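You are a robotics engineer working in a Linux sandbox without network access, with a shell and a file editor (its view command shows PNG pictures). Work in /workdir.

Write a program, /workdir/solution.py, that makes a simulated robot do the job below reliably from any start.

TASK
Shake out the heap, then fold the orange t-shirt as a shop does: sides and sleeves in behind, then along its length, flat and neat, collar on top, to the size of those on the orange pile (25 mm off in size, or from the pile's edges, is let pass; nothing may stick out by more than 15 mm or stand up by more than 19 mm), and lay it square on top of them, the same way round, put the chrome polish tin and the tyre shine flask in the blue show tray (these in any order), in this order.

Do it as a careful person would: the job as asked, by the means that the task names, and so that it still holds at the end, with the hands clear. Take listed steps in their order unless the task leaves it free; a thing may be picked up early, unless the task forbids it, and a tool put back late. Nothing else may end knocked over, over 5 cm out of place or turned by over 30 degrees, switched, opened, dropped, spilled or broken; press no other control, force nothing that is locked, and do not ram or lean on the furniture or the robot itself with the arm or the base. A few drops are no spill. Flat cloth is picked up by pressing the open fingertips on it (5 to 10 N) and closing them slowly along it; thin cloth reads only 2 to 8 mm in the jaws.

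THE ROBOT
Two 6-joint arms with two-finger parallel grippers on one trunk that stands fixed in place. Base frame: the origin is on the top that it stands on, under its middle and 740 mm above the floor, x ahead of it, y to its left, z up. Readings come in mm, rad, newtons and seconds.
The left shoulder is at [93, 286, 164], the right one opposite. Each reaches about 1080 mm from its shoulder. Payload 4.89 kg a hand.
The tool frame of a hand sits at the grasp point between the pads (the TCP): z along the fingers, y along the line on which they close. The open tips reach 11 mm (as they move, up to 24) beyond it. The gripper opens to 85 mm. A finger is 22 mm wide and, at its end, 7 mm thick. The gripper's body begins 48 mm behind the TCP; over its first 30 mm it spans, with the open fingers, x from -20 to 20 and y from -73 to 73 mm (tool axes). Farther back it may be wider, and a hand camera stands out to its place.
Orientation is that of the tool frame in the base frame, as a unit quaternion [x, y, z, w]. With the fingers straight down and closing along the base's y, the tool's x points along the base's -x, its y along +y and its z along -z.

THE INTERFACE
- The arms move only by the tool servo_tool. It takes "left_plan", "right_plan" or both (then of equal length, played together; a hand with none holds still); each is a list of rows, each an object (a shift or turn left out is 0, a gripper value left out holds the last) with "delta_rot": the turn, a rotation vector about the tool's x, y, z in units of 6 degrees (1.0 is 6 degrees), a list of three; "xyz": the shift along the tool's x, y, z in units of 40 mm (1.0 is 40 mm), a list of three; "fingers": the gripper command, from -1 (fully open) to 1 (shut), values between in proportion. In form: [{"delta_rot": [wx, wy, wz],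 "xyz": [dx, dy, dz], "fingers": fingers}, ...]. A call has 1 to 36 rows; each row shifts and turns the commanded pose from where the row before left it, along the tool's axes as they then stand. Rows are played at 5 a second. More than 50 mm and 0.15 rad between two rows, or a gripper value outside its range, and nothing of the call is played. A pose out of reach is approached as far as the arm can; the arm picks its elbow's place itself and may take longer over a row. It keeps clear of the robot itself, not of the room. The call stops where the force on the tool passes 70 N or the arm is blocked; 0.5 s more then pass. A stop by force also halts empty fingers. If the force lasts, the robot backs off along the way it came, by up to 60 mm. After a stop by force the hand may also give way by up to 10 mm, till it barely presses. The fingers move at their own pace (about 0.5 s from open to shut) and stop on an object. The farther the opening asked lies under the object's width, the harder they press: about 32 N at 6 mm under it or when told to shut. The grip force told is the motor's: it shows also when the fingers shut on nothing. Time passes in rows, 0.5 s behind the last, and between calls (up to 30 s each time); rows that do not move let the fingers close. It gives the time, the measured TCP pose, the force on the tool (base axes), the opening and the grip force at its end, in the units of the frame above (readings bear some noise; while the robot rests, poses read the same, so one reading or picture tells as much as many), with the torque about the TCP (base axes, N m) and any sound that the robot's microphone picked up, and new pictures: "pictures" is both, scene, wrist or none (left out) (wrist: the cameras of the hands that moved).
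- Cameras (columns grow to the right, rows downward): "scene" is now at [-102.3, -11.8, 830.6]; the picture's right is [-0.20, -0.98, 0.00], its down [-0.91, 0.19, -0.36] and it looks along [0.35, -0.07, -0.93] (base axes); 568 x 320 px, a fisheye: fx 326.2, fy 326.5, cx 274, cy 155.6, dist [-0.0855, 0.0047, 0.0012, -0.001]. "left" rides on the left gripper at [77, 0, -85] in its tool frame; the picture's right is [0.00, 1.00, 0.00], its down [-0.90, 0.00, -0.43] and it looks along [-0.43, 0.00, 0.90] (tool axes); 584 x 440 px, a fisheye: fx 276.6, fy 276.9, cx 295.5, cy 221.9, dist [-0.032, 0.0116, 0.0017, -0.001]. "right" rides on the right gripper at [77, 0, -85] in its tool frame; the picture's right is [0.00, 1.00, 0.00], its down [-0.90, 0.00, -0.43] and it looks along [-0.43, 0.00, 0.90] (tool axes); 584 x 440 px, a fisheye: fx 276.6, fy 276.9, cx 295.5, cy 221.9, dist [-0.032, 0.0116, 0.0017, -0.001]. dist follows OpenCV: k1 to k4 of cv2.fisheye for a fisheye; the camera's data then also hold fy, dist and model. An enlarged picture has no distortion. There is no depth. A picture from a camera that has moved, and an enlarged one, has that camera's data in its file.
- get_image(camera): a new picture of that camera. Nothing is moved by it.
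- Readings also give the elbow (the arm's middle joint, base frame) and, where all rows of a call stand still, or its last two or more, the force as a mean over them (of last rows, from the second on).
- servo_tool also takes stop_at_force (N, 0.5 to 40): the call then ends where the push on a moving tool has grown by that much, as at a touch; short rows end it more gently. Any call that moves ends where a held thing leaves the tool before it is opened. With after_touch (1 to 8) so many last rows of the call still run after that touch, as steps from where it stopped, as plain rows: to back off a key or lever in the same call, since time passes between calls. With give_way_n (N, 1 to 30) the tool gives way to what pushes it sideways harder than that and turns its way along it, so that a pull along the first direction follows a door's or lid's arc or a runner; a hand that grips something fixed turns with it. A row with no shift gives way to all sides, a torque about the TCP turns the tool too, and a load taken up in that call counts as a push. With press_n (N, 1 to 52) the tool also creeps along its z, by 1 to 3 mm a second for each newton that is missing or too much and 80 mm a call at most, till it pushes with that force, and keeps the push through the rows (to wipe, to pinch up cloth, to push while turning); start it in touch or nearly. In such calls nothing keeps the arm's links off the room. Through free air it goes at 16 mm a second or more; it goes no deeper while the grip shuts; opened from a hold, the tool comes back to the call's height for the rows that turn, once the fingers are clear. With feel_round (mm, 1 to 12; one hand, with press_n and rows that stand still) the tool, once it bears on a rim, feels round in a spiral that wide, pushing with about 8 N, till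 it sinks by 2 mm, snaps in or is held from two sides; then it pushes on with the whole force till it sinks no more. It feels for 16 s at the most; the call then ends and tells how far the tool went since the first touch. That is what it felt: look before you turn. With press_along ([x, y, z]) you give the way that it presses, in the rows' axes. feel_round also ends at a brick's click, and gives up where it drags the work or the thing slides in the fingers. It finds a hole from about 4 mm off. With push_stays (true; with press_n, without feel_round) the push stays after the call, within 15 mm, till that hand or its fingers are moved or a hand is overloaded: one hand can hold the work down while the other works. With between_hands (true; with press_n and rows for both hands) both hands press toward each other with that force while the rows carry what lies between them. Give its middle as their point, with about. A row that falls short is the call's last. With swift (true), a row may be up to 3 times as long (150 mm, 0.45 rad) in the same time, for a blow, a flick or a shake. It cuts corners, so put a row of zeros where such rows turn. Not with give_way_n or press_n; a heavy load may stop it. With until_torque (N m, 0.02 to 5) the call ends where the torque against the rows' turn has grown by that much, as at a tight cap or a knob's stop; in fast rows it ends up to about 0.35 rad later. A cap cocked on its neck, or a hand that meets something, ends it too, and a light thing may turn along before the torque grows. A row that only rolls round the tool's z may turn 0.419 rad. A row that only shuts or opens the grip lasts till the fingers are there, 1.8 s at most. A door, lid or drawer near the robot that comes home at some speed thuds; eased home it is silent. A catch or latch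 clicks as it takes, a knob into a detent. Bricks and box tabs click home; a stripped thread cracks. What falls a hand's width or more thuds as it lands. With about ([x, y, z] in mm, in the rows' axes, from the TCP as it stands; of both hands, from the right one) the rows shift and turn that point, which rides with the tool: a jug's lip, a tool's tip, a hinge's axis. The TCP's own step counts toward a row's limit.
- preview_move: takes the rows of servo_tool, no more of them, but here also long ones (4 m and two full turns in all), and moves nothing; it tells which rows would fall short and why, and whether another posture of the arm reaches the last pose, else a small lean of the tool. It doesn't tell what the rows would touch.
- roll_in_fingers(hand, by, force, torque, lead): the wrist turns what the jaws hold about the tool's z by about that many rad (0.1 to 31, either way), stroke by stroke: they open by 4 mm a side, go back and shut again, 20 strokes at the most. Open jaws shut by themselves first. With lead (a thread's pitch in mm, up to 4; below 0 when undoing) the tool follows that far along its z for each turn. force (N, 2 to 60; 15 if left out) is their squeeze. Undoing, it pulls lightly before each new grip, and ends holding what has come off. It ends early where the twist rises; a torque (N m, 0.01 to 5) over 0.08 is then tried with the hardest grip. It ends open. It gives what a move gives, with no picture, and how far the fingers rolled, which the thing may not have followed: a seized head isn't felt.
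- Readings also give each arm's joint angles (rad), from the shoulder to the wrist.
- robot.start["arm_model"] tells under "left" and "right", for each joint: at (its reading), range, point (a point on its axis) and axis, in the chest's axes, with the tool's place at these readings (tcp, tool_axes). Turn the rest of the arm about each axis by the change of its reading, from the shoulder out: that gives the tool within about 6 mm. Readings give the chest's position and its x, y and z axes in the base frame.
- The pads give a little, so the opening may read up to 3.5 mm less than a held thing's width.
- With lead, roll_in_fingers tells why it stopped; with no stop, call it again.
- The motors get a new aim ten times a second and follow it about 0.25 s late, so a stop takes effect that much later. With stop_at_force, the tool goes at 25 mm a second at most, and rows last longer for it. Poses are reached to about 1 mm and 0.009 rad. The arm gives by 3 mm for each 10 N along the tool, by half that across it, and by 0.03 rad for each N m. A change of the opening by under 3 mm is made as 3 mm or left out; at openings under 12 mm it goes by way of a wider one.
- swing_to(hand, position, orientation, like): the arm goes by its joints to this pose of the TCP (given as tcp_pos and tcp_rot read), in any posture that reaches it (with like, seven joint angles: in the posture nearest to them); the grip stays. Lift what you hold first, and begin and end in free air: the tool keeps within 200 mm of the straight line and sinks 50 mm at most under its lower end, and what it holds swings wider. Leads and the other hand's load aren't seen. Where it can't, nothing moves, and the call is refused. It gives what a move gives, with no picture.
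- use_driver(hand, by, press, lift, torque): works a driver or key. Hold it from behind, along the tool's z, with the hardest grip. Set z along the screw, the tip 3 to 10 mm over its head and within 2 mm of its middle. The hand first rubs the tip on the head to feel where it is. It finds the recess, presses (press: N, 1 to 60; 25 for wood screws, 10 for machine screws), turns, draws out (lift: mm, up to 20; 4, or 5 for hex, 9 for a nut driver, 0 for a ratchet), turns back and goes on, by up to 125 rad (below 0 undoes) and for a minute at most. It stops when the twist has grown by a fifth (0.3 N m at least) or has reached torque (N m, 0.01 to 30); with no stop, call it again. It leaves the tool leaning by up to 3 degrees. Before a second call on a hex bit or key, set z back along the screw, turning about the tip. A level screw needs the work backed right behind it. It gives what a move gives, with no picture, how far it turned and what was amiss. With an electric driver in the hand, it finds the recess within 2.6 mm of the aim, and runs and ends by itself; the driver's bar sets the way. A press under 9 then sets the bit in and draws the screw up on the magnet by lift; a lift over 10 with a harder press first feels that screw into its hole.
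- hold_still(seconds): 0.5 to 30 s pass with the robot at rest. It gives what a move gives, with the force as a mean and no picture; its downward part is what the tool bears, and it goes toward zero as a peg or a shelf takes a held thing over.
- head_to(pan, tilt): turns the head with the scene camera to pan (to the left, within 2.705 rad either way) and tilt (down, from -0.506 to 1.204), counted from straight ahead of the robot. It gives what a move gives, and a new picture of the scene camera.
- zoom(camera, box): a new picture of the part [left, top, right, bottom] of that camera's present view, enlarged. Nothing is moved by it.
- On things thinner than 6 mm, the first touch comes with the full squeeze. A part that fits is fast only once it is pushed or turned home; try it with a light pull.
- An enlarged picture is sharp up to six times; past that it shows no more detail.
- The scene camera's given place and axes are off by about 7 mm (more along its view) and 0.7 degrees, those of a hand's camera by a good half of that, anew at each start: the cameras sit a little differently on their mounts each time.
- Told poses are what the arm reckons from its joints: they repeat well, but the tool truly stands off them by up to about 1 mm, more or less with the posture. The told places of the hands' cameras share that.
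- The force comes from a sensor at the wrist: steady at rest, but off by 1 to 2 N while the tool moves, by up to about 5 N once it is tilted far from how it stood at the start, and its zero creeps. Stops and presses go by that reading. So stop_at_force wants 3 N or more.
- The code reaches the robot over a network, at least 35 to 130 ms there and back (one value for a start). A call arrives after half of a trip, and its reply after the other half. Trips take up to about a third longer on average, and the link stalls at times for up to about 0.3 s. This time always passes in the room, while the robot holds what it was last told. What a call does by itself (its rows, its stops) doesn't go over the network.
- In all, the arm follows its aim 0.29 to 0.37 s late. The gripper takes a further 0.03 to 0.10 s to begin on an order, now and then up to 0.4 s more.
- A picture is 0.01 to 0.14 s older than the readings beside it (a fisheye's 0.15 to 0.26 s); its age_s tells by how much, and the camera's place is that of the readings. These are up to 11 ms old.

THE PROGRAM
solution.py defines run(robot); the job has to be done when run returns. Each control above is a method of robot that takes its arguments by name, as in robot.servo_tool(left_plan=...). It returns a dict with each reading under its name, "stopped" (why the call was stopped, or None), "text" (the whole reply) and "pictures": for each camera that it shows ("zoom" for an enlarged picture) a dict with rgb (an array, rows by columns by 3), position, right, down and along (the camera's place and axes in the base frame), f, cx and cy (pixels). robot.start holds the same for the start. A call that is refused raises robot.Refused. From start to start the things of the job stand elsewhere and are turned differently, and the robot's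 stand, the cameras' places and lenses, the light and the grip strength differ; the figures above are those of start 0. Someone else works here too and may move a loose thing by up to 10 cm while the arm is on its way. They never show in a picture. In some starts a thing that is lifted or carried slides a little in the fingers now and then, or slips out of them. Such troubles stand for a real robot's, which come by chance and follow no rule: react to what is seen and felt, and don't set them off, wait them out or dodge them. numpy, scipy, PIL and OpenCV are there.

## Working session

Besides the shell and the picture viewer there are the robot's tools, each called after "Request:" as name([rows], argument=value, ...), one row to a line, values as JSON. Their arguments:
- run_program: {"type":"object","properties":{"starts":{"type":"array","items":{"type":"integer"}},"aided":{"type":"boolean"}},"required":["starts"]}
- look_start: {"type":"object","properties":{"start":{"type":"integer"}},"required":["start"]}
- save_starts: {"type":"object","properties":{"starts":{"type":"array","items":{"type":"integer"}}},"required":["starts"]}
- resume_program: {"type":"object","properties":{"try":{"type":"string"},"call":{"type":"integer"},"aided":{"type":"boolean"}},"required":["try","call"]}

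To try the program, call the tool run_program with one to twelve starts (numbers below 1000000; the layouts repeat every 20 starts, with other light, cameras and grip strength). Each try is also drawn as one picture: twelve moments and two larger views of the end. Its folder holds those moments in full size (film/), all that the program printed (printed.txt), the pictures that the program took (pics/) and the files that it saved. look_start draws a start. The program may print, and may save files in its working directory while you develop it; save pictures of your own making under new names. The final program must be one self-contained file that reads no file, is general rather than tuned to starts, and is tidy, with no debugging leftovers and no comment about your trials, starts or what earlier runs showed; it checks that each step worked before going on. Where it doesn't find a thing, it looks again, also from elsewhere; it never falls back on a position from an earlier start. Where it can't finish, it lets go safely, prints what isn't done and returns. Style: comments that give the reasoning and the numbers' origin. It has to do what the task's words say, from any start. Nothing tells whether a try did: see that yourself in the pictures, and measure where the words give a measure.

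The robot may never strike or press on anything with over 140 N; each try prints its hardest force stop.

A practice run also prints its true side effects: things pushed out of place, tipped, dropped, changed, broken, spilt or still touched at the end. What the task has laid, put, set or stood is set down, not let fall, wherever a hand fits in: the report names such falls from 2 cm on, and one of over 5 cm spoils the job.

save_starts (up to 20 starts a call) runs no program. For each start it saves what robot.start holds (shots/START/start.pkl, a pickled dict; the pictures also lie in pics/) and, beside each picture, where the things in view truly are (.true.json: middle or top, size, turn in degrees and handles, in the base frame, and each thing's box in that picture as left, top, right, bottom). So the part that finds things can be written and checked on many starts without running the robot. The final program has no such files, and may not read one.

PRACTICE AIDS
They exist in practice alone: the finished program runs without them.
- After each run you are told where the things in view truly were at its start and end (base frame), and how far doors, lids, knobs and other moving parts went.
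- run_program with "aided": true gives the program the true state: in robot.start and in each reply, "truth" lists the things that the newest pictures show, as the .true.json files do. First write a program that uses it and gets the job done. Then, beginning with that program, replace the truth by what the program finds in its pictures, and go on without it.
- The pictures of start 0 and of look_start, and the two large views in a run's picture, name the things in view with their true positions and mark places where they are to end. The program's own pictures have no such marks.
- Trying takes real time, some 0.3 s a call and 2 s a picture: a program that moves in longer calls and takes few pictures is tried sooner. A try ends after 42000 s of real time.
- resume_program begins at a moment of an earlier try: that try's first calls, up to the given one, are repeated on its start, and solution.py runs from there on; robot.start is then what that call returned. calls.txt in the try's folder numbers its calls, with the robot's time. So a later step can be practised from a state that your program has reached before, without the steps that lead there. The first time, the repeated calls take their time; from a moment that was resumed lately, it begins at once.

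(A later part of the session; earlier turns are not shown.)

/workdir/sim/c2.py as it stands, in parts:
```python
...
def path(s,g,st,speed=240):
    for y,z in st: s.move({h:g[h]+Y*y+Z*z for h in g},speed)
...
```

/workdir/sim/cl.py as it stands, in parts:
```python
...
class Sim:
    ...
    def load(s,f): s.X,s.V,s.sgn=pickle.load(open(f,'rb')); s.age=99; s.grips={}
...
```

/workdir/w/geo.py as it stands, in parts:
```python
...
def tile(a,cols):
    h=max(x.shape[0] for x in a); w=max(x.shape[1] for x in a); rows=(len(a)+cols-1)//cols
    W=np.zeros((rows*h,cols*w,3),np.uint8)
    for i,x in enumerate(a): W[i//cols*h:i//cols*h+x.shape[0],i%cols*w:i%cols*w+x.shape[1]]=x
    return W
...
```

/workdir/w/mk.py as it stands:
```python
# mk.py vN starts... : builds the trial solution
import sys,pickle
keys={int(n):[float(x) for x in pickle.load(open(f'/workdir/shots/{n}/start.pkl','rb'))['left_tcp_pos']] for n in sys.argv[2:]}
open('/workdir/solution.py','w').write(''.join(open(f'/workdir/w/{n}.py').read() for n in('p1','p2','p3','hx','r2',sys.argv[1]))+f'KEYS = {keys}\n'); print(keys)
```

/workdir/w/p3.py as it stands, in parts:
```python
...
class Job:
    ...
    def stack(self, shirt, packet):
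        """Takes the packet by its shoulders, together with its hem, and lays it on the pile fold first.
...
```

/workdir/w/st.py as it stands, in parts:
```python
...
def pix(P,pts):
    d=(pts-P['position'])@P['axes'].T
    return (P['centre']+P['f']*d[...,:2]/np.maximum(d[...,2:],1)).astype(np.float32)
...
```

Request:
run_program(starts=[40,41,42,43,47,48], aided=true)

```text
start 40: the program ran to its end; ended at 153 s after 102 calls; force stops 0; side effects: none; picture: runs/021_start40/film.png
truly, at the start (base frame, mm): orange t-shirt middle [519.0, 262.0, 44.0], its own corners (two of the hem, then the upper outer ends) [[447.0, 323.0, 4.0], [540.0, 268.0, 2.0], [374.0, 230.0, 12.0], [513.0, 353.0, 1.0]], the middle of its top edge [574.0, 162.0, 5.0], 12% lying open; chrome polish tin middle [289.0, -126.0, 28.0], turned -173.0 degrees; meet tray top [196.0, 72.0, 4.0], turned 42.0 degrees; tyre shine flask middle [300.0, -215.0, 62.0], turned -173.0 degrees; polish board middle [295.0, -170.0, 5.0], turned -173.0 degrees
truly, at the end (base frame, mm): orange t-shirt middle [519.0, 262.0, 44.0], its own corners (two of the hem, then the upper outer ends) [[447.0, 323.0, 4.0], [540.0, 268.0, 2.0], [374.0, 230.0, 12.0], [513.0, 353.0, 1.0]], the middle of its top edge [574.0, 162.0, 5.0], 12% lying open; chrome polish tin middle [222.0, 44.0, 22.0], turned -174.0 degrees; meet tray top [196.0, 72.0, 4.0], turned 42.0 degrees; tyre shine flask middle [172.0, 100.0, 56.0], turned -138.0 degrees; polish board middle [296.0, -170.0, 5.0], turned -172.0 degrees
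stand_up stand_up

start 41: the program ran to its end; ended at 170 s after 108 calls; force stops 0; side effects: none; picture: runs/021_start41/film.png
truly, at the start (base frame, mm): orange t-shirt middle [590.0, 262.0, 44.0], its own corners (two of the hem, then the upper outer ends) [[518.0, 323.0, 4.0], [611.0, 268.0, 2.0], [444.0, 230.0, 12.0], [583.0, 353.0, 1.0]], the middle of its top edge [645.0, 162.0, 5.0], 12% lying open; chrome polish tin middle [396.0, -99.0, 28.0], turned -179.0 degrees; meet tray top [226.0, 59.0, 4.0], turned 45.0 degrees; tyre shine flask middle [397.0, -189.0, 62.0], turned -179.0 degrees; folded orange t-shirt middle [649.0, 654.0, 29.0], turned 59.0 degrees; folded orange t-shirt middle [656.0, 656.0, 10.0], turned 56.0 degrees; polish board middle [396.0, -144.0, 5.0], turned -179.0 degrees; white washing tub middle [964.0, 452.0, 40.0], turned 45.0 degrees
truly, at the end (base frame, mm): orange t-shirt middle [590.0, 262.0, 44.0], its own corners (two of the hem, then the upper outer ends) [[518.0, 323.0, 4.0], [611.0, 268.0, 2.0], [444.0, 230.0, 12.0], [583.0, 353.0, 1.0]], the middle of its top edge [645.0, 162.0, 5.0], 12% lying open; chrome polish tin middle [252.0, 34.0, 22.0], turned -179.0 degrees; meet tray top [226.0, 59.0, 4.0], turned 45.0 degrees; tyre shine flask middle [199.0, 88.0, 56.0], turned 46.0 degrees; polish board middle [397.0, -144.0, 5.0], turned -179.0 degrees
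stand_up stand_up

start 42: the program ran to its end; ended at 165 s after 108 calls; force stops 0; side effects: none; picture: runs/021_start42/film.png
truly, at the start (base frame, mm): orange t-shirt middle [590.0, 262.0, 44.0], its own corners (two of the hem, then the upper outer ends) [[518.0, 323.0, 4.0], [611.0, 268.0, 2.0], [444.0, 230.0, 12.0], [583.0, 353.0, 1.0]], the middle of its top edge [645.0, 162.0, 5.0], 12% lying open; chrome polish tin middle [373.0, -91.0, 28.0], turned -140.0 degrees; meet tray top [221.0, 37.0, 4.0], turned 14.0 degrees; tyre shine flask middle [431.0, -160.0, 62.0], turned -140.0 degrees; polish board middle [402.0, -125.0, 5.0], turned -140.0 degrees; folded orange t-shirt middle [649.0, 627.0, 29.0], turned 35.0 degrees; folded orange t-shirt middle [657.0, 626.0, 10.0], turned 32.0 degrees
truly, at the end (base frame, mm): orange t-shirt middle [590.0, 262.0, 44.0], its own corners (two of the hem, then the upper outer ends) [[518.0, 323.0, 4.0], [611.0, 268.0, 2.0], [444.0, 230.0, 12.0], [583.0, 353.0, 1.0]], the middle of its top edge [645.0, 162.0, 5.0], 12% lying open; chrome polish tin middle [233.0, 1.0, 22.0], turned -139.0 degrees; meet tray top [221.0, 37.0, 4.0], turned 14.0 degrees; tyre shine flask middle [213.0, 75.0, 56.0], turned -166.0 degrees; polish board middle [403.0, -125.0, 5.0], turned -140.0 degrees
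stand_up stand_up

start 43: the program ran to its end; ended at 170 s after 108 calls; force stops 0; side effects: none; picture: runs/021_start43/film.png
truly, at the start (base frame, mm): orange t-shirt middle [519.0, 333.0, 44.0], its own corners (two of the hem, then the upper outer ends) [[447.0, 393.0, 4.0], [540.0, 338.0, 2.0], [374.0, 301.0, 12.0], [513.0, 424.0, 1.0]], the middle of its top edge [574.0, 233.0, 5.0], 12% lying open; chrome polish tin middle [368.0, 18.0, 28.0], turned 176.0 degrees; meet tray top [174.0, 84.0, 4.0], turned 45.0 degrees; tyre shine flask middle [362.0, -72.0, 62.0], turned 176.0 degrees; polish board middle [365.0, -27.0, 5.0], turned 176.0 degrees; folded orange t-shirt middle [616.0, 715.0, 29.0], turned 44.0 degrees; folded orange t-shirt middle [624.0, 715.0, 10.0], turned 41.0 degrees
truly, at the end (base frame, mm): orange t-shirt middle [519.0, 333.0, 44.0], its own corners (two of the hem, then the upper outer ends) [[447.0, 393.0, 4.0], [540.0, 338.0, 2.0], [373.0, 299.0, 12.0], [513.0, 424.0, 1.0]], the middle of its top edge [574.0, 233.0, 5.0], 12% lying open; chrome polish tin middle [202.0, 59.0, 22.0], turned 177.0 degrees; meet tray top [174.0, 84.0, 4.0], turned 45.0 degrees; tyre shine flask middle [149.0, 113.0, 56.0], turned 45.0 degrees
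stand_up stand_up

start 47: the program ran to its end; ended at 160 s after 108 calls; force stops 0; side effects: none; picture: runs/021_start47/film.png
truly, at the start (base frame, mm): orange t-shirt middle [590.0, 262.0, 44.0], its own corners (two of the hem, then the upper outer ends) [[518.0, 323.0, 4.0], [611.0, 268.0, 2.0], [444.0, 230.0, 12.0], [583.0, 353.0, 1.0]], the middle of its top edge [645.0, 162.0, 5.0], 12% lying open; chrome polish tin middle [394.0, -140.0, 28.0], turned -66.0 degrees; meet tray top [228.0, 49.0, 4.0], turned 27.0 degrees; tyre shine flask middle [476.0, -103.0, 62.0], turned -66.0 degrees; polish board middle [435.0, -121.0, 5.0], turned -66.0 degrees
truly, at the end (base frame, mm): orange t-shirt middle [590.0, 262.0, 44.0], its own corners (two of the hem, then the upper outer ends) [[518.0, 323.0, 4.0], [611.0, 268.0, 2.0], [444.0, 230.0, 12.0], [583.0, 353.0, 1.0]], the middle of its top edge [645.0, 162.0, 5.0], 12% lying open; chrome polish tin middle [242.0, 15.0, 22.0], turned -66.0 degrees; meet tray top [228.0, 49.0, 4.0], turned 27.0 degrees; tyre shine flask middle [208.0, 83.0, 56.0], turned 27.0 degrees; polish board middle [432.0, -123.0, 5.0], turned -65.0 degrees
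stand_up stand_up

start 48: the program ran to its end; ended at 227 s after 153 calls; force stops 0; side effects: none; picture: runs/021_start48/film.png
truly, at the start (base frame, mm): orange t-shirt middle [590.0, 262.0, 44.0], its own corners (two of the hem, then the upper outer ends) [[518.0, 323.0, 4.0], [611.0, 268.0, 2.0], [444.0, 230.0, 12.0], [583.0, 353.0, 1.0]], the middle of its top edge [645.0, 162.0, 5.0], 12% lying open; chrome polish tin middle [383.0, -77.0, 28.0], turned -162.0 degrees; meet tray top [257.0, 59.0, 4.0], turned 40.0 degrees; tyre shine flask middle [410.0, -162.0, 62.0], turned -162.0 degrees; polish board middle [397.0, -119.0, 5.0], turned -162.0 degrees
truly, at the end (base frame, mm): orange t-shirt middle [590.0, 262.0, 44.0], its own corners (two of the hem, then the upper outer ends) [[518.0, 323.0, 4.0], [611.0, 268.0, 2.0], [444.0, 230.0, 12.0], [583.0, 353.0, 1.0]], the middle of its top edge [645.0, 162.0, 5.0], 12% lying open; chrome polish tin middle [279.0, 29.0, 22.0], turned -162.0 degrees; meet tray top [257.0, 59.0, 4.0], turned 40.0 degrees; tyre shine flask middle [231.0, 89.0, 56.0], turned -141.0 degrees; polish board middle [396.0, -120.0, 5.0], turned -162.0 degrees
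stand_up stand_up stand_up stand_up
```

Request:
save_starts(starts=[44,45,46,49,50,51,52,53,54,55,56,57,58,59,60,63])

```text
shots/44: start.pkl, pics/000_scene.true.json, pics/000_right.true.json, pics/000_left.true.json
shots/45: start.pkl, pics/000_scene.true.json, pics/000_right.true.json, pics/000_left.true.json
shots/46: start.pkl, pics/000_scene.true.json, pics/000_right.true.json, pics/000_left.true.json
shots/49: start.pkl, pics/000_scene.true.json, pics/000_right.true.json, pics/000_left.true.json
shots/50: start.pkl, pics/000_scene.true.json, pics/000_right.true.json, pics/000_left.true.json
shots/51: start.pkl, pics/000_scene.true.json, pics/000_right.true.json, pics/000_left.true.json
shots/52: start.pkl, pics/000_scene.true.json, pics/000_right.true.json, pics/000_left.true.json
shots/53: start.pkl, pics/000_scene.true.json, pics/000_right.true.json, pics/000_left.true.json
shots/54: start.pkl, pics/000_scene.true.json, pics/000_right.true.json, pics/000_left.true.json
shots/55: start.pkl, pics/000_scene.true.json, pics/000_right.true.json, pics/000_left.true.json
shots/56: start.pkl, pics/000_scene.true.json, pics/000_right.true.json, pics/000_left.true.json
shots/57: start.pkl, pics/000_scene.true.json, pics/000_right.true.json, pics/000_left.true.json
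shots/58: start.pkl, pics/000_scene.true.json, pics/000_right.true.json, pics/000_left.true.json
shots/59: start.pkl, pics/000_scene.true.json, pics/000_right.true.json, pics/000_left.true.json
shots/60: start.pkl, pics/000_scene.true.json, pics/000_right.true.json, pics/000_left.true.json
shots/63: start.pkl, pics/000_scene.true.json, pics/000_right.true.json, pics/000_left.true.json
```

```bash
cd /workdir && printf 'MINUTES = 110\nVARIANTS = {}\n' > w/v22.py && python3 w/mk.py v22 44 46 50 56 60 63 >/dev/null
```

```text
(no output)
```

Request:
run_program(starts=[44,46,50,56,60,63], aided=true)

```text
start 44: the program ran to its end; ended at 394 s after 211 calls; force stops 0; side effects: none; picture: runs/023_start44/film.png
truly, at the start (base frame, mm): orange t-shirt middle [590.0, 262.0, 44.0], its own corners (two of the hem, then the upper outer ends) [[518.0, 323.0, 4.0], [611.0, 268.0, 2.0], [444.0, 230.0, 12.0], [583.0, 353.0, 1.0]], the middle of its top edge [645.0, 162.0, 5.0], 12% lying open; chrome polish tin middle [372.0, -215.0, 28.0], turned 3.0 degrees; meet tray top [223.0, 66.0, 4.0], turned 29.0 degrees; tyre shine flask middle [367.0, -125.0, 62.0], turned 3.0 degrees; polish board middle [369.0, -170.0, 5.0], turned 3.0 degrees; folded orange t-shirt middle [679.0, 692.0, 29.0], turned 43.0 degrees; folded orange t-shirt middle [687.0, 692.0, 10.0], turned 40.0 degrees; white washing tub middle [959.0, 442.0, 40.0], turned 45.0 degrees
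truly, at the end (base frame, mm): orange t-shirt middle [693.0, 672.0, 51.0], its own corners (two of the hem, then the upper outer ends) [[559.0, 707.0, 52.0], [663.0, 806.0, 49.0], [609.0, 686.0, 45.0], [711.0, 709.0, 57.0]], the middle of its top edge [577.0, 800.0, 41.0], 28% lying open; chrome polish tin middle [240.0, 33.0, 22.0], turned 3.0 degrees; meet tray top [223.0, 66.0, 4.0], turned 29.0 degrees; tyre shine flask middle [204.0, 101.0, 56.0], turned 29.0 degrees; polish board middle [369.0, -170.0, 5.0], turned 3.0 degrees
shake_out lay_diagonal lay_face_down fold_side fold_hem turn_packet turn_packet stack !a move was stopped: stopped in row 11 (l stack pat pat pat =None

start 46: the program ran to its end; ended at 361 s after 198 calls; force stops 0; side effects: none; picture: runs/023_start46/film.png
truly, at the start (base frame, mm): orange t-shirt middle [570.0, 218.0, 44.0], its own corners (two of the hem, then the upper outer ends) [[642.0, 158.0, 4.0], [549.0, 213.0, 2.0], [715.0, 250.0, 12.0], [576.0, 128.0, 1.0]], the middle of its top edge [515.0, 318.0, 5.0], 12% lying open; chrome polish tin middle [407.0, -196.0, 28.0], turned 41.0 degrees; meet tray top [224.0, 68.0, 4.0], turned 18.0 degrees; tyre shine flask middle [348.0, -128.0, 62.0], turned 41.0 degrees; polish board middle [378.0, -162.0, 5.0], turned 41.0 degrees
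truly, at the end (base frame, mm): orange t-shirt middle [711.0, 638.0, 51.0], its own corners (two of the hem, then the upper outer ends) [[558.0, 669.0, 43.0], [664.0, 779.0, 49.0], [674.0, 632.0, 47.0], [692.0, 627.0, 65.0]], the middle of its top edge [597.0, 765.0, 41.0], 28% lying open; chrome polish tin middle [231.0, 32.0, 22.0], turned 42.0 degrees; meet tray top [224.0, 68.0, 4.0], turned 18.0 degrees; tyre shine flask middle [208.0, 103.0, 56.0], turned 18.0 degrees; polish board middle [378.0, -162.0, 5.0], turned 41.0 degrees
shake_out lay_diagonal lay_face_down fold_side fold_hem turn_packet turn_packet stack pat pat pat =None

start 50: the program ran to its end; ended at 844 s after 419 calls; force stops 0; side effects: none; picture: runs/023_start50/film.png
truly, at the start (base frame, mm): orange t-shirt middle [519.0, 191.0, 44.0], its own corners (two of the hem, then the upper outer ends) [[447.0, 252.0, 4.0], [540.0, 197.0, 2.0], [374.0, 159.0, 12.0], [513.0, 282.0, 1.0]], the middle of its top edge [574.0, 92.0, 5.0], 12% lying open; chrome polish tin middle [411.0, -146.0, 28.0], turned 149.0 degrees; meet tray top [209.0, -14.0, 4.0], turned 31.0 degrees; tyre shine flask middle [364.0, -222.0, 62.0], turned 149.0 degrees; polish board middle [387.0, -184.0, 5.0], turned 149.0 degrees
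truly, at the end (base frame, mm): orange t-shirt middle [644.0, 556.0, 53.0], its own corners (two of the hem, then the upper outer ends) [[658.0, 468.0, 42.0], [608.0, 739.0, 46.0], [639.0, 582.0, 40.0], [608.0, 529.0, 55.0]], the middle of its top edge [525.0, 694.0, 41.0], 29% lying open; chrome polish tin middle [229.0, -46.0, 22.0], turned 148.0 degrees; meet tray top [209.0, -14.0, 4.0], turned 31.0 degrees; tyre shine flask middle [190.0, 17.0, 56.0], turned -149.0 degrees; polish board middle [388.0, -184.0, 5.0], turned 149.0 degrees
shake_out lay_diagonal lay_face_down fold_side fold_hem turn_packet turn_packet stack pat pat pat =it lies off the pile's edges shake_out !the shirt didn't hang from a corner shake_out lay_diagonal shake_out lay_diagonal lay_face_down shake_out !the shirt didn't hang from a corner shake_out !the shirt didn't hang from a corner shake_out lay_diagonal shake_out lay_diagonal lay_face_down fold_side fold_hem turn_packet turn_packet stack pat pat pat =None

start 56: the program ran to its end; ended at 362 s after 199 calls; force stops 0; side effects: none; picture: runs/023_start56/film.png
truly, at the start (base frame, mm): orange t-shirt middle [535.0, 183.0, 44.0], its own corners (two of the hem, then the upper outer ends) [[606.0, 123.0, 4.0], [514.0, 178.0, 2.0], [680.0, 215.0, 12.0], [541.0, 92.0, 1.0]], the middle of its top edge [479.0, 283.0, 5.0], 12% lying open; chrome polish tin middle [286.0, -194.0, 28.0], turned -49.0 degrees; meet tray top [207.0, 24.0, 4.0], turned 82.0 degrees; tyre shine flask middle [354.0, -134.0, 62.0], turned -49.0 degrees; polish board middle [320.0, -164.0, 5.0], turned -49.0 degrees
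truly, at the end (base frame, mm): orange t-shirt middle [626.0, 596.0, 51.0], its own corners (two of the hem, then the upper outer ends) [[514.0, 591.0, 55.0], [533.0, 704.0, 48.0], [559.0, 577.0, 51.0], [626.0, 643.0, 52.0]], the middle of its top edge [480.0, 716.0, 45.0], 28% lying open; chrome polish tin middle [244.0, 22.0, 22.0], turned -49.0 degrees; meet tray top [207.0, 24.0, 4.0], turned 82.0 degrees; tyre shine flask middle [171.0, 32.0, 56.0], turned -97.0 degrees; polish board middle [320.0, -164.0, 5.0], turned -49.0 degrees
shake_out lay_diagonal lay_face_down fold_side fold_hem turn_packet turn_packet stack pat pat pat =None

start 60: the program ran to its end; ended at 360 s after 205 calls; force stops 0; side effects: none; picture: runs/023_start60/film.png
truly, at the start (base frame, mm): orange t-shirt middle [519.0, 262.0, 44.0], its own corners (two of the hem, then the upper outer ends) [[447.0, 323.0, 4.0], [540.0, 268.0, 2.0], [374.0, 230.0, 12.0], [513.0, 353.0, 1.0]], the middle of its top edge [574.0, 162.0, 5.0], 12% lying open; chrome polish tin middle [289.0, -126.0, 28.0], turned -173.0 degrees; meet tray top [196.0, 72.0, 4.0], turned 42.0 degrees; tyre shine flask middle [300.0, -215.0, 62.0], turned -173.0 degrees; folded orange t-shirt middle [586.0, 616.0, 29.0], turned 45.0 degrees; folded orange t-shirt middle [594.0, 616.0, 10.0], turned 42.0 degrees; white washing tub middle [882.0, 441.0, 40.0], turned 44.0 degrees; polish board middle [295.0, -170.0, 5.0], turned -173.0 degrees
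truly, at the end (base frame, mm): orange t-shirt middle [615.0, 578.0, 50.0], its own corners (two of the hem, then the upper outer ends) [[511.0, 635.0, 54.0], [555.0, 706.0, 51.0], [547.0, 600.0, 44.0], [653.0, 615.0, 55.0]], the middle of its top edge [492.0, 699.0, 41.0], 28% lying open; chrome polish tin middle [218.0, 42.0, 22.0], turned -173.0 degrees; meet tray top [196.0, 72.0, 4.0], turned 42.0 degrees; tyre shine flask middle [166.0, 99.0, 56.0], turned -137.0 degrees; polish board middle [295.0, -171.0, 5.0], turned -173.0 degrees
shake_out lay_diagonal lay_face_down fold_side fold_hem fold_hem turn_packet turn_packet stack pat pat pat =None

start 63: the program ran to its end; ended at 380 s after 205 calls; force stops 0; side effects: none; picture: runs/023_start63/film.png
truly, at the start (base frame, mm): orange t-shirt middle [519.0, 333.0, 44.0], its own corners (two of the hem, then the upper outer ends) [[447.0, 393.0, 4.0], [540.0, 338.0, 2.0], [374.0, 301.0, 12.0], [513.0, 424.0, 1.0]], the middle of its top edge [574.0, 233.0, 5.0], 12% lying open; chrome polish tin middle [368.0, 18.0, 28.0], turned 176.0 degrees; meet tray top [174.0, 84.0, 4.0], turned 45.0 degrees; tyre shine flask middle [362.0, -72.0, 62.0], turned 176.0 degrees; polish board middle [365.0, -27.0, 5.0], turned 176.0 degrees; folded orange t-shirt middle [616.0, 715.0, 29.0], turned 44.0 degrees; folded orange t-shirt middle [624.0, 715.0, 10.0], turned 41.0 degrees; blue show tray middle [174.0, 84.0, 15.0], turned 45.0 degrees
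truly, at the end (base frame, mm): orange t-shirt middle [622.0, 692.0, 51.0], its own corners (two of the hem, then the upper outer ends) [[506.0, 723.0, 57.0], [571.0, 804.0, 55.0], [546.0, 695.0, 47.0], [636.0, 737.0, 55.0]], the middle of its top edge [531.0, 820.0, 42.0], 28% lying open; chrome polish tin middle [201.0, 58.0, 22.0], turned 176.0 degrees; meet tray top [174.0, 84.0, 4.0], turned 45.0 degrees; tyre shine flask middle [146.0, 112.0, 56.0], turned -135.0 degrees
shake_out lay_diagonal lay_face_down fold_side fold_hem fold_hem turn_packet turn_packet stack pat pat pat =None
```

```bash
cd /workdir && for d in runs/023_*; do echo $d; grep -E "^@@|as_folded|stopped in row" $d/log.txt | cut -c1-290; done
```

```text
runs/023_start44
as_folded Box([ 548.8 -114.3] 4.5deg 415x684) 83 collar off 96
as_folded Box([ 609.  -114.9] 0.4deg 282x681) 19 collar off 3
as_folded Box([ 603.6 -253.6] 3.6deg 283x376) 5 collar off 11
as_folded Box([ 531.4 -256.8] -90.7deg 280x375) 4 collar off 8
as_folded Box([ 450.9 -280.9] -182.4deg 281x374) 3 collar off 10
107 servo_tool 11 wall  64.4 t=217.3 | L [ 555.7 -356.     7.9] y177 l27 w8.1 g32 F[-1.6  0.8  3.9] | R [ 342.8 -346.1    8.9] y-2 l27 w8.4 g30 F[-0.6  0.3  6.1] stopped in row 11 (left hand): the held thing left the tool; the commanded pose is now the measured one
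Looking again, since a move was stopped: stopped in row 11 (left hand): the held thing left the tool; the commanded pose is now the measured one
as_folded Box([ 449.8 -257.7] -181.0deg 280x357) 6 collar off 5
@@ seen 11 True [-146.4 -178.2] [145.1 177.2] size [291.5 355.3] top 34.0 med 26.0 hump [-92.7 -95.9] None
@@ pat top 33.0 centre [-2, -17, 12] corners [[-147, -166, 13], [136, -169, 11], [-127, 146, 3], [140, 157, 15]] neck [-1, 155, 2] own [[-76, 99, 12], [67, 101, 11], [-54, 50, 6], [36, -2, 18]] pile err [1, 0] 0.0
@@ seen 12 True [-146.8 -178.4] [145.4 176.1] size [292.2 354.5] top 34.0 med 26.0 hump [-96.9 -91.1] None
@@ pat top 33.0 centre [-2, -18, 12] corners [[-148, -166, 13], [136, -169, 11], [-128, 144, 3], [140, 157, 15]] neck [-1, 155, 2] own [[-76, 99, 12], [67, 101, 11], [-54, 50, 6], [36, -2, 18]] pile err [1, 0] 0.0
@@ seen 13 True [-147.2 -178.4] [145.2 175.8] size [292.4 354.2] top 34.0 med 24.0 hump [ 23.6 -53.9] None
@@ pat top 33.0 centre [-2, -18, 12] corners [[-148, -166, 13], [136, -169, 11], [-127, 143, 3], [140, 157, 15]] neck [-1, 155, 2] own [[-77, 98, 12], [67, 101, 11], [-54, 50, 6], [36, -2, 18]] pile err [1, 0] 0.0
181 servo_tool  7 wall   3.5 t=351.2 | R [214.7 -77.2  48.9] y74 l0 w44.1 g19 F[-0.8 -0.6  1.2] stopped in row 7 (right hand): the force on the tool changed by as much as was asked; the commanded pose now lies on the row's line, as far along as the tool go
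202 servo_tool  6 wall   2.8 t=382.3 | R [ 191.8 -149.9   14.6] y74 l0 w50.8 g18 F[ 0.4 -0.3  0.7] stopped in row 6 (right hand): the force on the tool changed by as much as was asked; the commanded pose now lies on the row's line, as far along as the tool go
@@ END top 33.0 centre [-1, -18, 12] corners [[-148, -166, 14], [137, -171, 11], [-126, 143, 3], [142, 155, 15]] neck [2, 154, 2] own [[-75, 99, 13], [69, 100, 10], [-53, 49, 6], [38, -4, 18]] pile err [2, 4] -1.1
runs/023_start46
as_folded Box([ 545.6 -109.6] 2.5deg 411x687) 90 collar off 90
as_folded Box([ 602.7 -116.4] -2.9deg 288x676) 16 collar off -10
as_folded Box([ 597.9 -242.8] 4.0deg 291x374) 12 collar off 2
as_folded Box([ 540.  -259.1] -88.5deg 285x369) 8 collar off 2
as_folded Box([ 463.8 -281.5] -181.6deg 289x371) 10 collar off 1
119 servo_tool  9 wall  21.7 t=235.0 | L [ 708.6 -171.9   98.3] y27 l1 w85.0 g0 F[-0.1  0.3 -0.6] stopped in row 4 (left hand): the held thing left the tool; the commanded pose is now the measured one
@@ seen 9 True [-143.8 -186.8] [154.9 163.9] size [298.6 350.7] top 38.0 med 28.0 hump [  50.5 -111.6] None
@@ pat top 38.0 centre [6, -38, 13] corners [[-148, -175, 13], [150, -182, 19], [-140, 119, 1], [128, 149, 10]] neck [8, 132, 3] own [[-84, 88, 5], [67, 98, 10], [-24, -18, 9], [-14, -36, 27]] pile err [0, -2] -0.7
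@@ seen 10 True [-143.5 -187.3] [154.6 163.5] size [298.1 350.9] top 36.0 med 24.0 hump [-66.9  14.3] None
@@ pat top 36.0 centre [6, -38, 13] corners [[-147, -175, 14], [150, -183, 18], [-140, 119, 1], [127, 149, 10]] neck [8, 132, 3] own [[-84, 88, 5], [66, 98, 10], [-24, -18, 9], [-13, -35, 26]] pile err [0, -2] -0.7
@@ seen 11 True [-142.9 -186.8] [154.8 164.1] size [297.7 350.9] top 34.0 med 26.0 hump [-83.7  29.7] None
@@ pat top 34.0 centre [5, -38, 12] corners [[-148, -175, 14], [149, -183, 19], [-142, 118, 1], [127, 149, 10]] neck [7, 132, 2] own [[-85, 87, 4], [66, 98, 10], [-25, -18, 8], [-15, -35, 26]] pile err [-1, -3] -0.7
168 servo_tool  7 wall   3.6 t=318.9 | R [220.2 -74.1  47.3] y63 l0 w43.9 g19 F[ 1.3 -0.1  0.4] stopped in row 7 (right hand): the force on the tool changed by as much as was asked; the commanded pose now lies on the row's line, as far along as the tool go
189 servo_tool  5 wall   3.0 t=349.9 | R [ 186.4 -141.4   13.7] y63 l0 w50.9 g19 F[0.5 0.2 0.4] stopped in row 5 (right hand): the force on the tool changed by as much as was asked; the commanded pose now lies on the row's line, as far along as the tool go
@@ END top 34.0 centre [8, -40, 12] corners [[-146, -178, 14], [155, -183, 18], [-141, 116, 1], [127, 149, 10]] neck [9, 131, 2] own [[-84, 85, 4], [68, 96, 10], [-23, -20, 8], [-13, -35, 26]] pile err [5, -7] 1.8
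runs/023_start50
as_folded Box([ 464.6 -115.9] 3.1deg 395x679) 88 collar off 90
as_folded Box([ 522.  -118.8] -2.4deg 270x676) 14 collar off -5
as_folded Box([ 517.3 -258. ] -0.6deg 273x371) 11 collar off 6
as_folded Box([ 482.8 -256.8] -91.3deg 273x372) 10 collar off 7
as_folded Box([ 402.6 -274.5] -182.9deg 276x370) 9 collar off 7
@@ seen 9 True [-149.  -159.1] [138.6 198.7] size [287.6 357.9] top 36.0 med 24.0 hump [  0.  -30.5] it lies off the pile's edges
@@ pat top 39.0 centre [-2, -5, 12] corners [[-147, -149, 13], [135, -157, 13], [-107, 188, -21], [125, 178, -14]] neck [22, 174, 2] own [[-13, 82, 5], [68, 119, 12], [-50, 27, 13], [44, 23, 20]] pile err [1, -7] 0.1
@@ seen 10 True [-148.3 -161.2] [138.6 203. ] size [286.9 364.2] top 34.0 med 24.0 hump [-64.9  21.2] None
@@ pat top 34.0 centre [-2, -5, 12] corners [[-147, -149, 13], [135, -157, 13], [-107, 188, -21], [126, 177, -15]] neck [22, 174, 2] own [[-13, 82, 5], [69, 118, 12], [-50, 28, 13], [45, 24, 19]] pile err [1, -7] 0.1
@@ seen 11 True [-149.  -160.4] [138.8 199.3] size [287.8 359.7] top 30.0 med 22.0 hump [-65.7  19.3] it lies off the pile's edges
@@ pat top 34.0 centre [-3, -4, 11] corners [[-147, -149, 15], [134, -156, 13], [-107, 188, -21], [125, 178, -14]] neck [22, 174, 2] own [[-13, 82, 6], [68, 119, 12], [-50, 30, 12], [45, 24, 19]] pile err [1, -6] 0.1
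148 servo_tool 18 wall  64.2 t=294.5 | L [647.3  50.1   9.3] y3 l19 w85.0 g0 F[-1.2  0.4 -1.4] stopped in row 15 (left hand): the force on the tool changed by as much as was asked; the commanded pose now lies on the row's line, as far along as the tool go
as_folded Box([ 490.7 -110.7] 5.5deg 385x681) 98 collar off 94
as_folded Box([ 541.9 -110.6] -2.2deg 279x671) 18 collar off -9
as_folded Box([ 544.6 -254.9] 1.0deg 288x372) 13 collar off 7
as_folded Box([ 481.5 -251.3] -90.8deg 288x370) 11 collar off 6
as_folded Box([ 404.9 -273.6] -181.5deg 292x369) 12 collar off 7
@@ seen 28 True [-141.7 -186.6] [155.2 173.2] size [297.  359.7] top 44.0 med 26.0 hump [ 25.5 -44.9] it doesn't lie flat
@@ pat top 43.0 centre [8, -40, 15] corners [[-137, -174, 10], [157, -169, 5], [-131, 130, 1], [109, 161, 0]] neck [11, 140, 2] own [[-39, -115, 2], [101, 122, 7], [20, -17, 2], [-37, -38, 18]] pile err [-1, -3] -0.2
@@ seen 29 True [-141.9 -186.2] [155.2 172.1] size [297.1 358.4] top 40.0 med 28.0 hump [ 57.6 -70.7] it doesn't lie flat
@@ pat top 42.0 centre [8, -40, 15] corners [[-137, -174, 11], [157, -168, 8], [-131, 130, 1], [109, 161, 0]] neck [10, 141, 2] own [[-39, -115, 3], [100, 122, 7], [21, -17, 1], [-38, -37, 16]] pile err [-1, -3] -0.2
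361 servo_tool  3 wall  20.3 t=753.6 | L [808.3 -22.7  99.2] y25 l0 w85.0 g0 F[-0.3  1.4 -0.4] stopped in row 3 (left hand): the held thing left the tool; the commanded pose is now the measured one
@@ seen 30 True [-142.4 -186.6] [155.9 172.3] size [298.4 358.8] top 38.0 med 24.0 hump [ 32.5 -39.3] None
@@ pat top 39.0 centre [8, -40, 14] corners [[-137, -174, 11], [158, -169, 7], [-131, 130, 1], [109, 161, 0]] neck [10, 141, 2] own [[-39, -115, 3], [101, 122, 7], [21, -17, 1], [-37, -37, 16]] pile err [-1, -3] -0.2
389 servo_tool  7 wall   4.1 t=803.0 | R [ 146.4 -123.    47.3] y75 l0 w44.0 g23 F[-0.1 -1.5  0.2] stopped in row 7 (right hand): the force on the tool changed by as much as was asked; the commanded pose now lies on the row's line, as far along as the tool go
410 servo_tool  6 wall   3.3 t=832.5 | R [ 129.  -197.2   14. ] y75 l0 w50.5 g17 F[-0.6 -1.9  0. ] stopped in row 6 (right hand): the force on the tool changed by as much as was asked; the commanded pose now lies on the row's line, as far along as the tool go
@@ END top 39.0 centre [8, -39, 14] corners [[-137, -173, 11], [160, -168, 7], [-132, 130, 1], [109, 162, 1]] neck [9, 143, 2] own [[-39, -115, 3], [101, 123, 7], [22, -16, 1], [-36, -36, 16]] pile err [3, -1] 2.2
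runs/023_start56
as_folded Box([ 489.6 -115. ] 5.9deg 408x685) 92 collar off 88
as_folded Box([ 549.2 -114.5] -0.3deg 278x677) 13 collar off -15
as_folded Box([ 543.2 -250.1] 2.9deg 281x371) 6 collar off -6
as_folded Box([ 499.7 -258. ] -89.7deg 278x372) 5 collar off -5
as_folded Box([ 420.4 -281.7] -182.1deg 282x369) 7 collar off -6
@@ seen 9 True [-141.3 -160.8] [149.  202.2] size [290.4 363. ] top 38.0 med 26.0 hump [ -75.3 -109.3] it lies off the pile's edges
@@ pat top 41.0 centre [1, -10, 13] corners [[-122, -166, 14], [156, -126, 10], [-125, 146, 10], [117, 191, -9]] neck [-1, 177, 7] own [[-74, 71, 15], [24, 130, 9], [-55, 27, 13], [37, 20, 13]] pile err [-1, -6] 0.5
@@ seen 10 True [-141.7 -161.1] [149.1 190.1] size [290.8 351.1] top 36.0 med 24.0 hump [ 53.6 -56.4] None
@@ pat top 38.0 centre [1, -10, 12] corners [[-122, -166, 20], [155, -126, 10], [-126, 146, 10], [116, 190, -8]] neck [-1, 177, 7] own [[-74, 71, 16], [24, 130, 9], [-56, 28, 12], [37, 20, 13]] pile err [-1, -6] 0.5
@@ seen 11 True [-141.9 -161.4] [149.8 195.7] size [291.6 357.1] top 34.0 med 24.0 hump [ -80.7 -110.9] None
@@ pat top 38.0 centre [1, -10, 12] corners [[-122, -166, 20], [156, -126, 10], [-126, 146, 10], [116, 190, -8]] neck [-1, 177, 7] own [[-74, 71, 16], [24, 130, 9], [-56, 28, 12], [37, 20, 13]] pile err [-1, -6] 0.5
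169 servo_tool  7 wall   3.4 t=317.4 | R [ 146. -102.   47.] y-52 l0 w44.0 g18 F[-0.8 -0.6  1.2] stopped in row 7 (right hand): the force on the tool changed by as much as was asked; the commanded pose now lies on the row's line, as far along as the tool go
190 servo_tool  6 wall   2.9 t=349.4 | R [ 191.  -161.1   13.2] y128 l0 w50.8 g17 F[-0.4  0.2  1.9] stopped in row 6 (right hand): the force on the tool changed by as much as was asked; the commanded pose now lies on the row's line, as far along as the tool go
@@ END top 38.0 centre [3, -11, 12] corners [[-121, -165, 20], [156, -126, 9], [-126, 145, 10], [118, 191, -9]] neck [1, 178, 6] own [[-73, 72, 16], [26, 130, 9], [-55, 28, 12], [39, 19, 13]] pile err [-2, 16] 3.8
runs/023_start60
as_folded Box([ 493.6 -104. ] 3.3deg 398x686) 80 collar off 105
as_folded Box([ 554.3 -105.8] -1.0deg 271x684) 18 collar off 14
as_folded Box([555.2 -60.9] -1.3deg 268x684) 18 collar off 15
as_folded Box([ 551.1 -199.1] 2.8deg 277x371) 10 collar off 21
as_folded Box([ 500.5 -232.1] -90.1deg 275x372) 8 collar off 20
as_folded Box([ 422.5 -231.1] -181.6deg 279x371) 8 collar off 20
@@ seen 10 True [-147.7 -185.7] [144.1 170.3] size [291.8 356. ] top 34.0 med 26.0 hump [  41.7 -103.7] None
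@@ pat top 32.0 centre [-1, -33, 12] corners [[-146, -186, 4], [132, -184, 15], [-123, 138, 8], [143, 140, 9]] neck [-7, 138, 2] own [[-35, 80, 16], [45, 101, 12], [-38, 30, 6], [51, -34, 23]] pile err [2, -6] 0.3
@@ seen 11 True [-147.6 -185.9] [144.8 169. ] size [292.4 354.9] top 32.0 med 24.0 hump [-56.5  44.4] None
@@ pat top 31.0 centre [-1, -33, 11] corners [[-145, -186, 4], [132, -185, 15], [-123, 138, 8], [143, 140, 9]] neck [-6, 138, 2] own [[-35, 80, 16], [45, 101, 12], [-38, 30, 6], [52, -33, 17]] pile err [2, -6] 0.3
@@ seen 12 True [-147.7 -185.6] [144.8 170.2] size [292.5 355.9] top 30.0 med 24.0 hump [ -65.7 -101.7] None
@@ pat top 30.0 centre [-1, -33, 11] corners [[-145, -186, 4], [132, -185, 15], [-123, 138, 8], [143, 140, 9]] neck [-6, 138, 2] own [[-36, 79, 15], [45, 101, 12], [-34, 29, 5], [52, -33, 16]] pile err [2, -6] 0.3
175 servo_tool  7 wall   3.6 t=317.3 | R [187.3 -49.7  47.1] y87 l0 w44.2 g22 F[0.1 0.2 0.7] stopped in row 7 (right hand): the force on the tool changed by as much as was asked; the commanded pose now lies on the row's line, as far along as the tool go
196 servo_tool  5 wall   3.0 t=347.4 | R [ 183.7 -126.5   13.6] y87 l0 w51.2 g19 F[0.2 0.4 0.2] stopped in row 5 (right hand): the force on the tool changed by as much as was asked; the commanded pose now lies on the row's line, as far along as the tool go
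@@ END top 30.0 centre [-1, -34, 11] corners [[-147, -186, 4], [132, -186, 15], [-122, 139, 8], [143, 140, 9]] neck [-5, 139, 2] own [[-36, 79, 15], [45, 100, 12], [-34, 29, 5], [52, -34, 16]] pile err [0, -7] -2.5
runs/023_start63
as_folded Box([556.  -60.8] 5.3deg 412x675) 89 collar off 88
as_folded Box([616.8 -62.4] 1.2deg 275x669) 17 collar off -5
as_folded Box([617.  -15.9] 0.9deg 274x683) 16 collar off -7
as_folded Box([ 615.3 -154.8] 2.8deg 277x375) 11 collar off -1
as_folded Box([ 577.  -155.9] -90.3deg 273x372) 11 collar off 1
as_folded Box([ 502.2 -179.7] -182.8deg 276x370) 10 collar off -0
@@ seen 10 True [-157.9 -164.3] [136.8 207. ] size [294.7 371.3] top 36.0 med 26.0 hump [-64.2  22.8] None
@@ pat top 35.0 centre [-8, -9, 12] corners [[-165, -152, 3], [126, -169, 8], [-110, 183, 7], [125, 174, -1]] neck [4, 147, 4] own [[-79, 91, 18], [25, 109, 16], [-61, 42, 12], [31, 16, 16]] pile err [2, -6] -0.1
@@ seen 11 True [-158.3 -164.8] [136.7 206.3] size [295.  371.1] top 32.0 med 28.0 hump [-80.4  51.3] None
@@ pat top 32.0 centre [-9, -8, 12] corners [[-165, -152, 3], [125, -168, 9], [-111, 182, 7], [125, 174, -1]] neck [4, 147, 4] own [[-78, 90, 19], [25, 110, 16], [-65, 43, 9], [31, 17, 16]] pile err [1, -6] -0.1
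@@ seen 12 True [-158.5 -164.8] [136.9 205.7] size [295.4 370.5] top 32.0 med 26.0 hump [-71.3  77.9] None
@@ pat top 32.0 centre [-8, -9, 12] corners [[-165, -152, 3], [126, -169, 9], [-111, 182, 7], [125, 174, -1]] neck [4, 147, 4] own [[-78, 91, 18], [25, 110, 16], [-65, 43, 8], [31, 17, 16]] pile err [1, -6] -0.1
175 servo_tool  7 wall   3.6 t=336.6 | R [181.8 -22.   46. ] y90 l0 w43.9 g22 F[0.3 0.3 1.5] stopped in row 7 (right hand): the force on the tool changed by as much as was asked; the commanded pose now lies on the row's line, as far along as the tool go
196 servo_tool  6 wall   3.1 t=367.1 | R [182.5 -98.8  12.8] y89 l0 w50.8 g18 F[0.7 0.8 0.8] stopped in row 6 (right hand): the force on the tool changed by as much as was asked; the commanded pose now lies on the row's line, as far along as the tool go
@@ END top 31.0 centre [-8, -9, 12] corners [[-164, -153, 3], [126, -170, 8], [-112, 180, 8], [125, 174, 0]] neck [5, 147, 3] own [[-77, 89, 18], [25, 109, 16], [-64, 42, 8], [32, 16, 16]] pile err [-4, 11] -3.3
```

```bash
cd /workdir && cat w/big.py w/hm.py w/show.py; ls runs/023_start44
```

```text
import sys,glob,pickle,os
sys.path.insert(0,'/workdir/w')
from geo import tile
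from st import pix
import numpy as np, cv2
ims=[]
for f in sorted(glob.glob('/workdir/runs/'+sys.argv[1])):
    two=pickle.load(open(f,'rb')); P=two[int(os.environ.get('K',1))]; c=(two[0]['position'][:2]+two[1]['position'][:2])/2+[60,0]
    g=np.stack(np.meshgrid(np.arange(220,-220,-0.7),np.arange(250,-250,-0.7),indexing='ij'),-1)+c
    im=cv2.remap(P['rgb'],pix(P,np.dstack([g,np.full(g.shape[:2],55 if 'stack' in f else 18)])),None,cv2.INTER_CUBIC)[:,:,::-1].copy()
    im=np.uint8(np.clip(im*1.25,0,255)); cv2.putText(im,f.split('/')[3][4:]+' '+os.path.basename(f)[:-4],(4,14),0,0.5,(0,255,0),1); ims.append(im)
cv2.imwrite('/workdir/w/t.png',tile(ims,int(os.environ.get('COLS',3))))
# hm.py run start:snap ... -> height maps in the pile's frame
import sys,glob,pickle,re,time
exec(open('/workdir/w/p1.py').read()+open('/workdir/w/p2.py').read())
sys.path.insert(0,'/workdir/w')
from geo import tile
def pic(d):
    P=Picture.__new__(Picture); vars(P).update(d); return P
def relief(pictures, c, sig=3):
    levels = np.arange(PILE_TOP - 28, PILE_TOP + 70, 1.5); matches = []
    for z in levels:
        charts = [Map(p, z, c - 240, c + 240, 1.5) for p in pictures]
        a, b = (shade - cv2.GaussianBlur(shade, (0, 0), 4) for shade in (np.log(c.rgb.sum(-1)) for c in charts))
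        ab, aa, bb = (cv2.GaussianBlur(x, (0, 0), 3) for x in (a * b, a * a, b * b))
        matches.append(cv2.GaussianBlur(ab / np.sqrt(aa * bb + 1e-12), (0, 0), sig))
    return levels[np.argmax(matches, 0)] - PILE_TOP, np.max(matches, 0)
import os; OFF=int(os.environ.get("OFF",0)); ims=[]
for a in sys.argv[2:]:
    s,k=a.split(':'); f=glob.glob(f'/workdir/runs/{sys.argv[1]}_start{s}/st_{int(k):02d}_stack*.pkl')[0]
    two=[pic(x) for x in pickle.load(open(f,'rb'))]; c=(two[0].position[:2]+two[1].position[:2])/2+[60,0]
    H,m=relief(two,c,4); cs=[Map(P,PILE_TOP+16,c-240,c+240,1.5) for P in two]; org=cs[0].blobs(cs[0].is_orange()&cs[1].is_orange(),5e4)[0]
    inner=cv2.erode(np.uint8(org.mask),cs[0].disc(35))>0
    print(a,np.percentile(H[inner],[10,50,75,90,95,99,99.8]))
    col=cv2.applyColorMap(np.uint8(np.clip((H+OFF)/45,0,1)*255),cv2.COLORMAP_TURBO); col[~org.mask]//=6; col=np.ascontiguousarray(col.transpose(1,0,2)[::-1,::-1]); cv2.putText(col,a,(2,12),0,0.4,(255,255,255),1); ims.append(col)
cv2.imwrite('/workdir/w/t.png',tile(ims,6))
import sys,glob,os
sys.path.insert(0,'/workdir/w')
from geo import *
# show.py run_dir pattern... -> w/t.png
d=sys.argv[1]; a=[]
sc=float(os.environ.get('SC',1)); cols=int(os.environ.get('COLS',3))
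for pat in sys.argv[2:]:
    for f in sorted(glob.glob(f'/workdir/runs/{d}/{pat}')):
        im=cv2.imread(f); im=cv2.resize(im,None,fx=sc,fy=sc,interpolation=cv2.INTER_AREA)
        cv2.putText(im,f.split('/')[3][:12]+' '+os.path.basename(f)[:-4],(4,14),0,0.45,(0,255,0),1); a.append(im)
cv2.imwrite('/workdir/w/t.png',tile(a,cols))
calls.txt
film
film.png
g_05_left.png
g_05_right.png
g_10_left.png
g_10_right.png
log.pkl
log.txt
pics
printed.txt
s_02_after_x.png
s_03_after_lay_diagonal.png
s_04_after_lay_face_down.png
s_05_after_fold_side.png
s_06_after_fold_hem.png
s_07_after_turn_packet.png
s_08_after_turn_packet.png
s_09_trouble.png
s_10_after_x.png
solution.py
st_01_stack.pkl
st_11_stack.pkl
st_12_stack.pkl
st_13_stack.pkl
v_02_x.png
v_03_lay_diagonal.png
v_04_lay_face_down.png
v_05_fold_side.png
v_06_fold_hem.png
v_07_turn_packet.png
v_08_turn_packet.png
v_10_x.png
```

```bash
cd /workdir && cat > w/big2.py <<'E'
import sys,glob,pickle,os
sys.path.insert(0,'/workdir/w')
from geo import tile
from st import pix
import numpy as np, cv2
ims=[]
for a in sys.argv[2:]:
    s,k=a.split(':'); f=glob.glob(f'/workdir/runs/{sys.argv[1]}_start{s}/st_{int(k):02d}_stack*.pkl')[0]
    two=pickle.load(open(f,'rb')); P=two[int(os.environ.get('K',1))]; c=(two[0]['position'][:2]+two[1]['position'][:2])/2+[60,0]
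    st=float(os.environ.get('ST',1.0))
    g=np.stack(np.meshgrid(np.arange(210,-210,-st),np.arange(250,-250,-st),indexing='ij'),-1)+c
    im=cv2.remap(P['rgb'],pix(P,np.dstack([g,np.full(g.shape[:2],55)])),None,cv2.INTER_CUBIC)[:,:,::-1].copy()
    im=np.uint8(np.clip(im*1.25,0,255)); cv2.putText(im,a,(4,14),0,0.5,(0,255,0),1); ims.append(im)
cv2.imwrite('/workdir/w/t.png',tile(ims,int(os.environ.get('COLS',4))))
E
python3 w/big2.py 023 44:13 46:11 50:11 50:30 56:11 60:12 63:12 44:1
```

```text
(no output)
```

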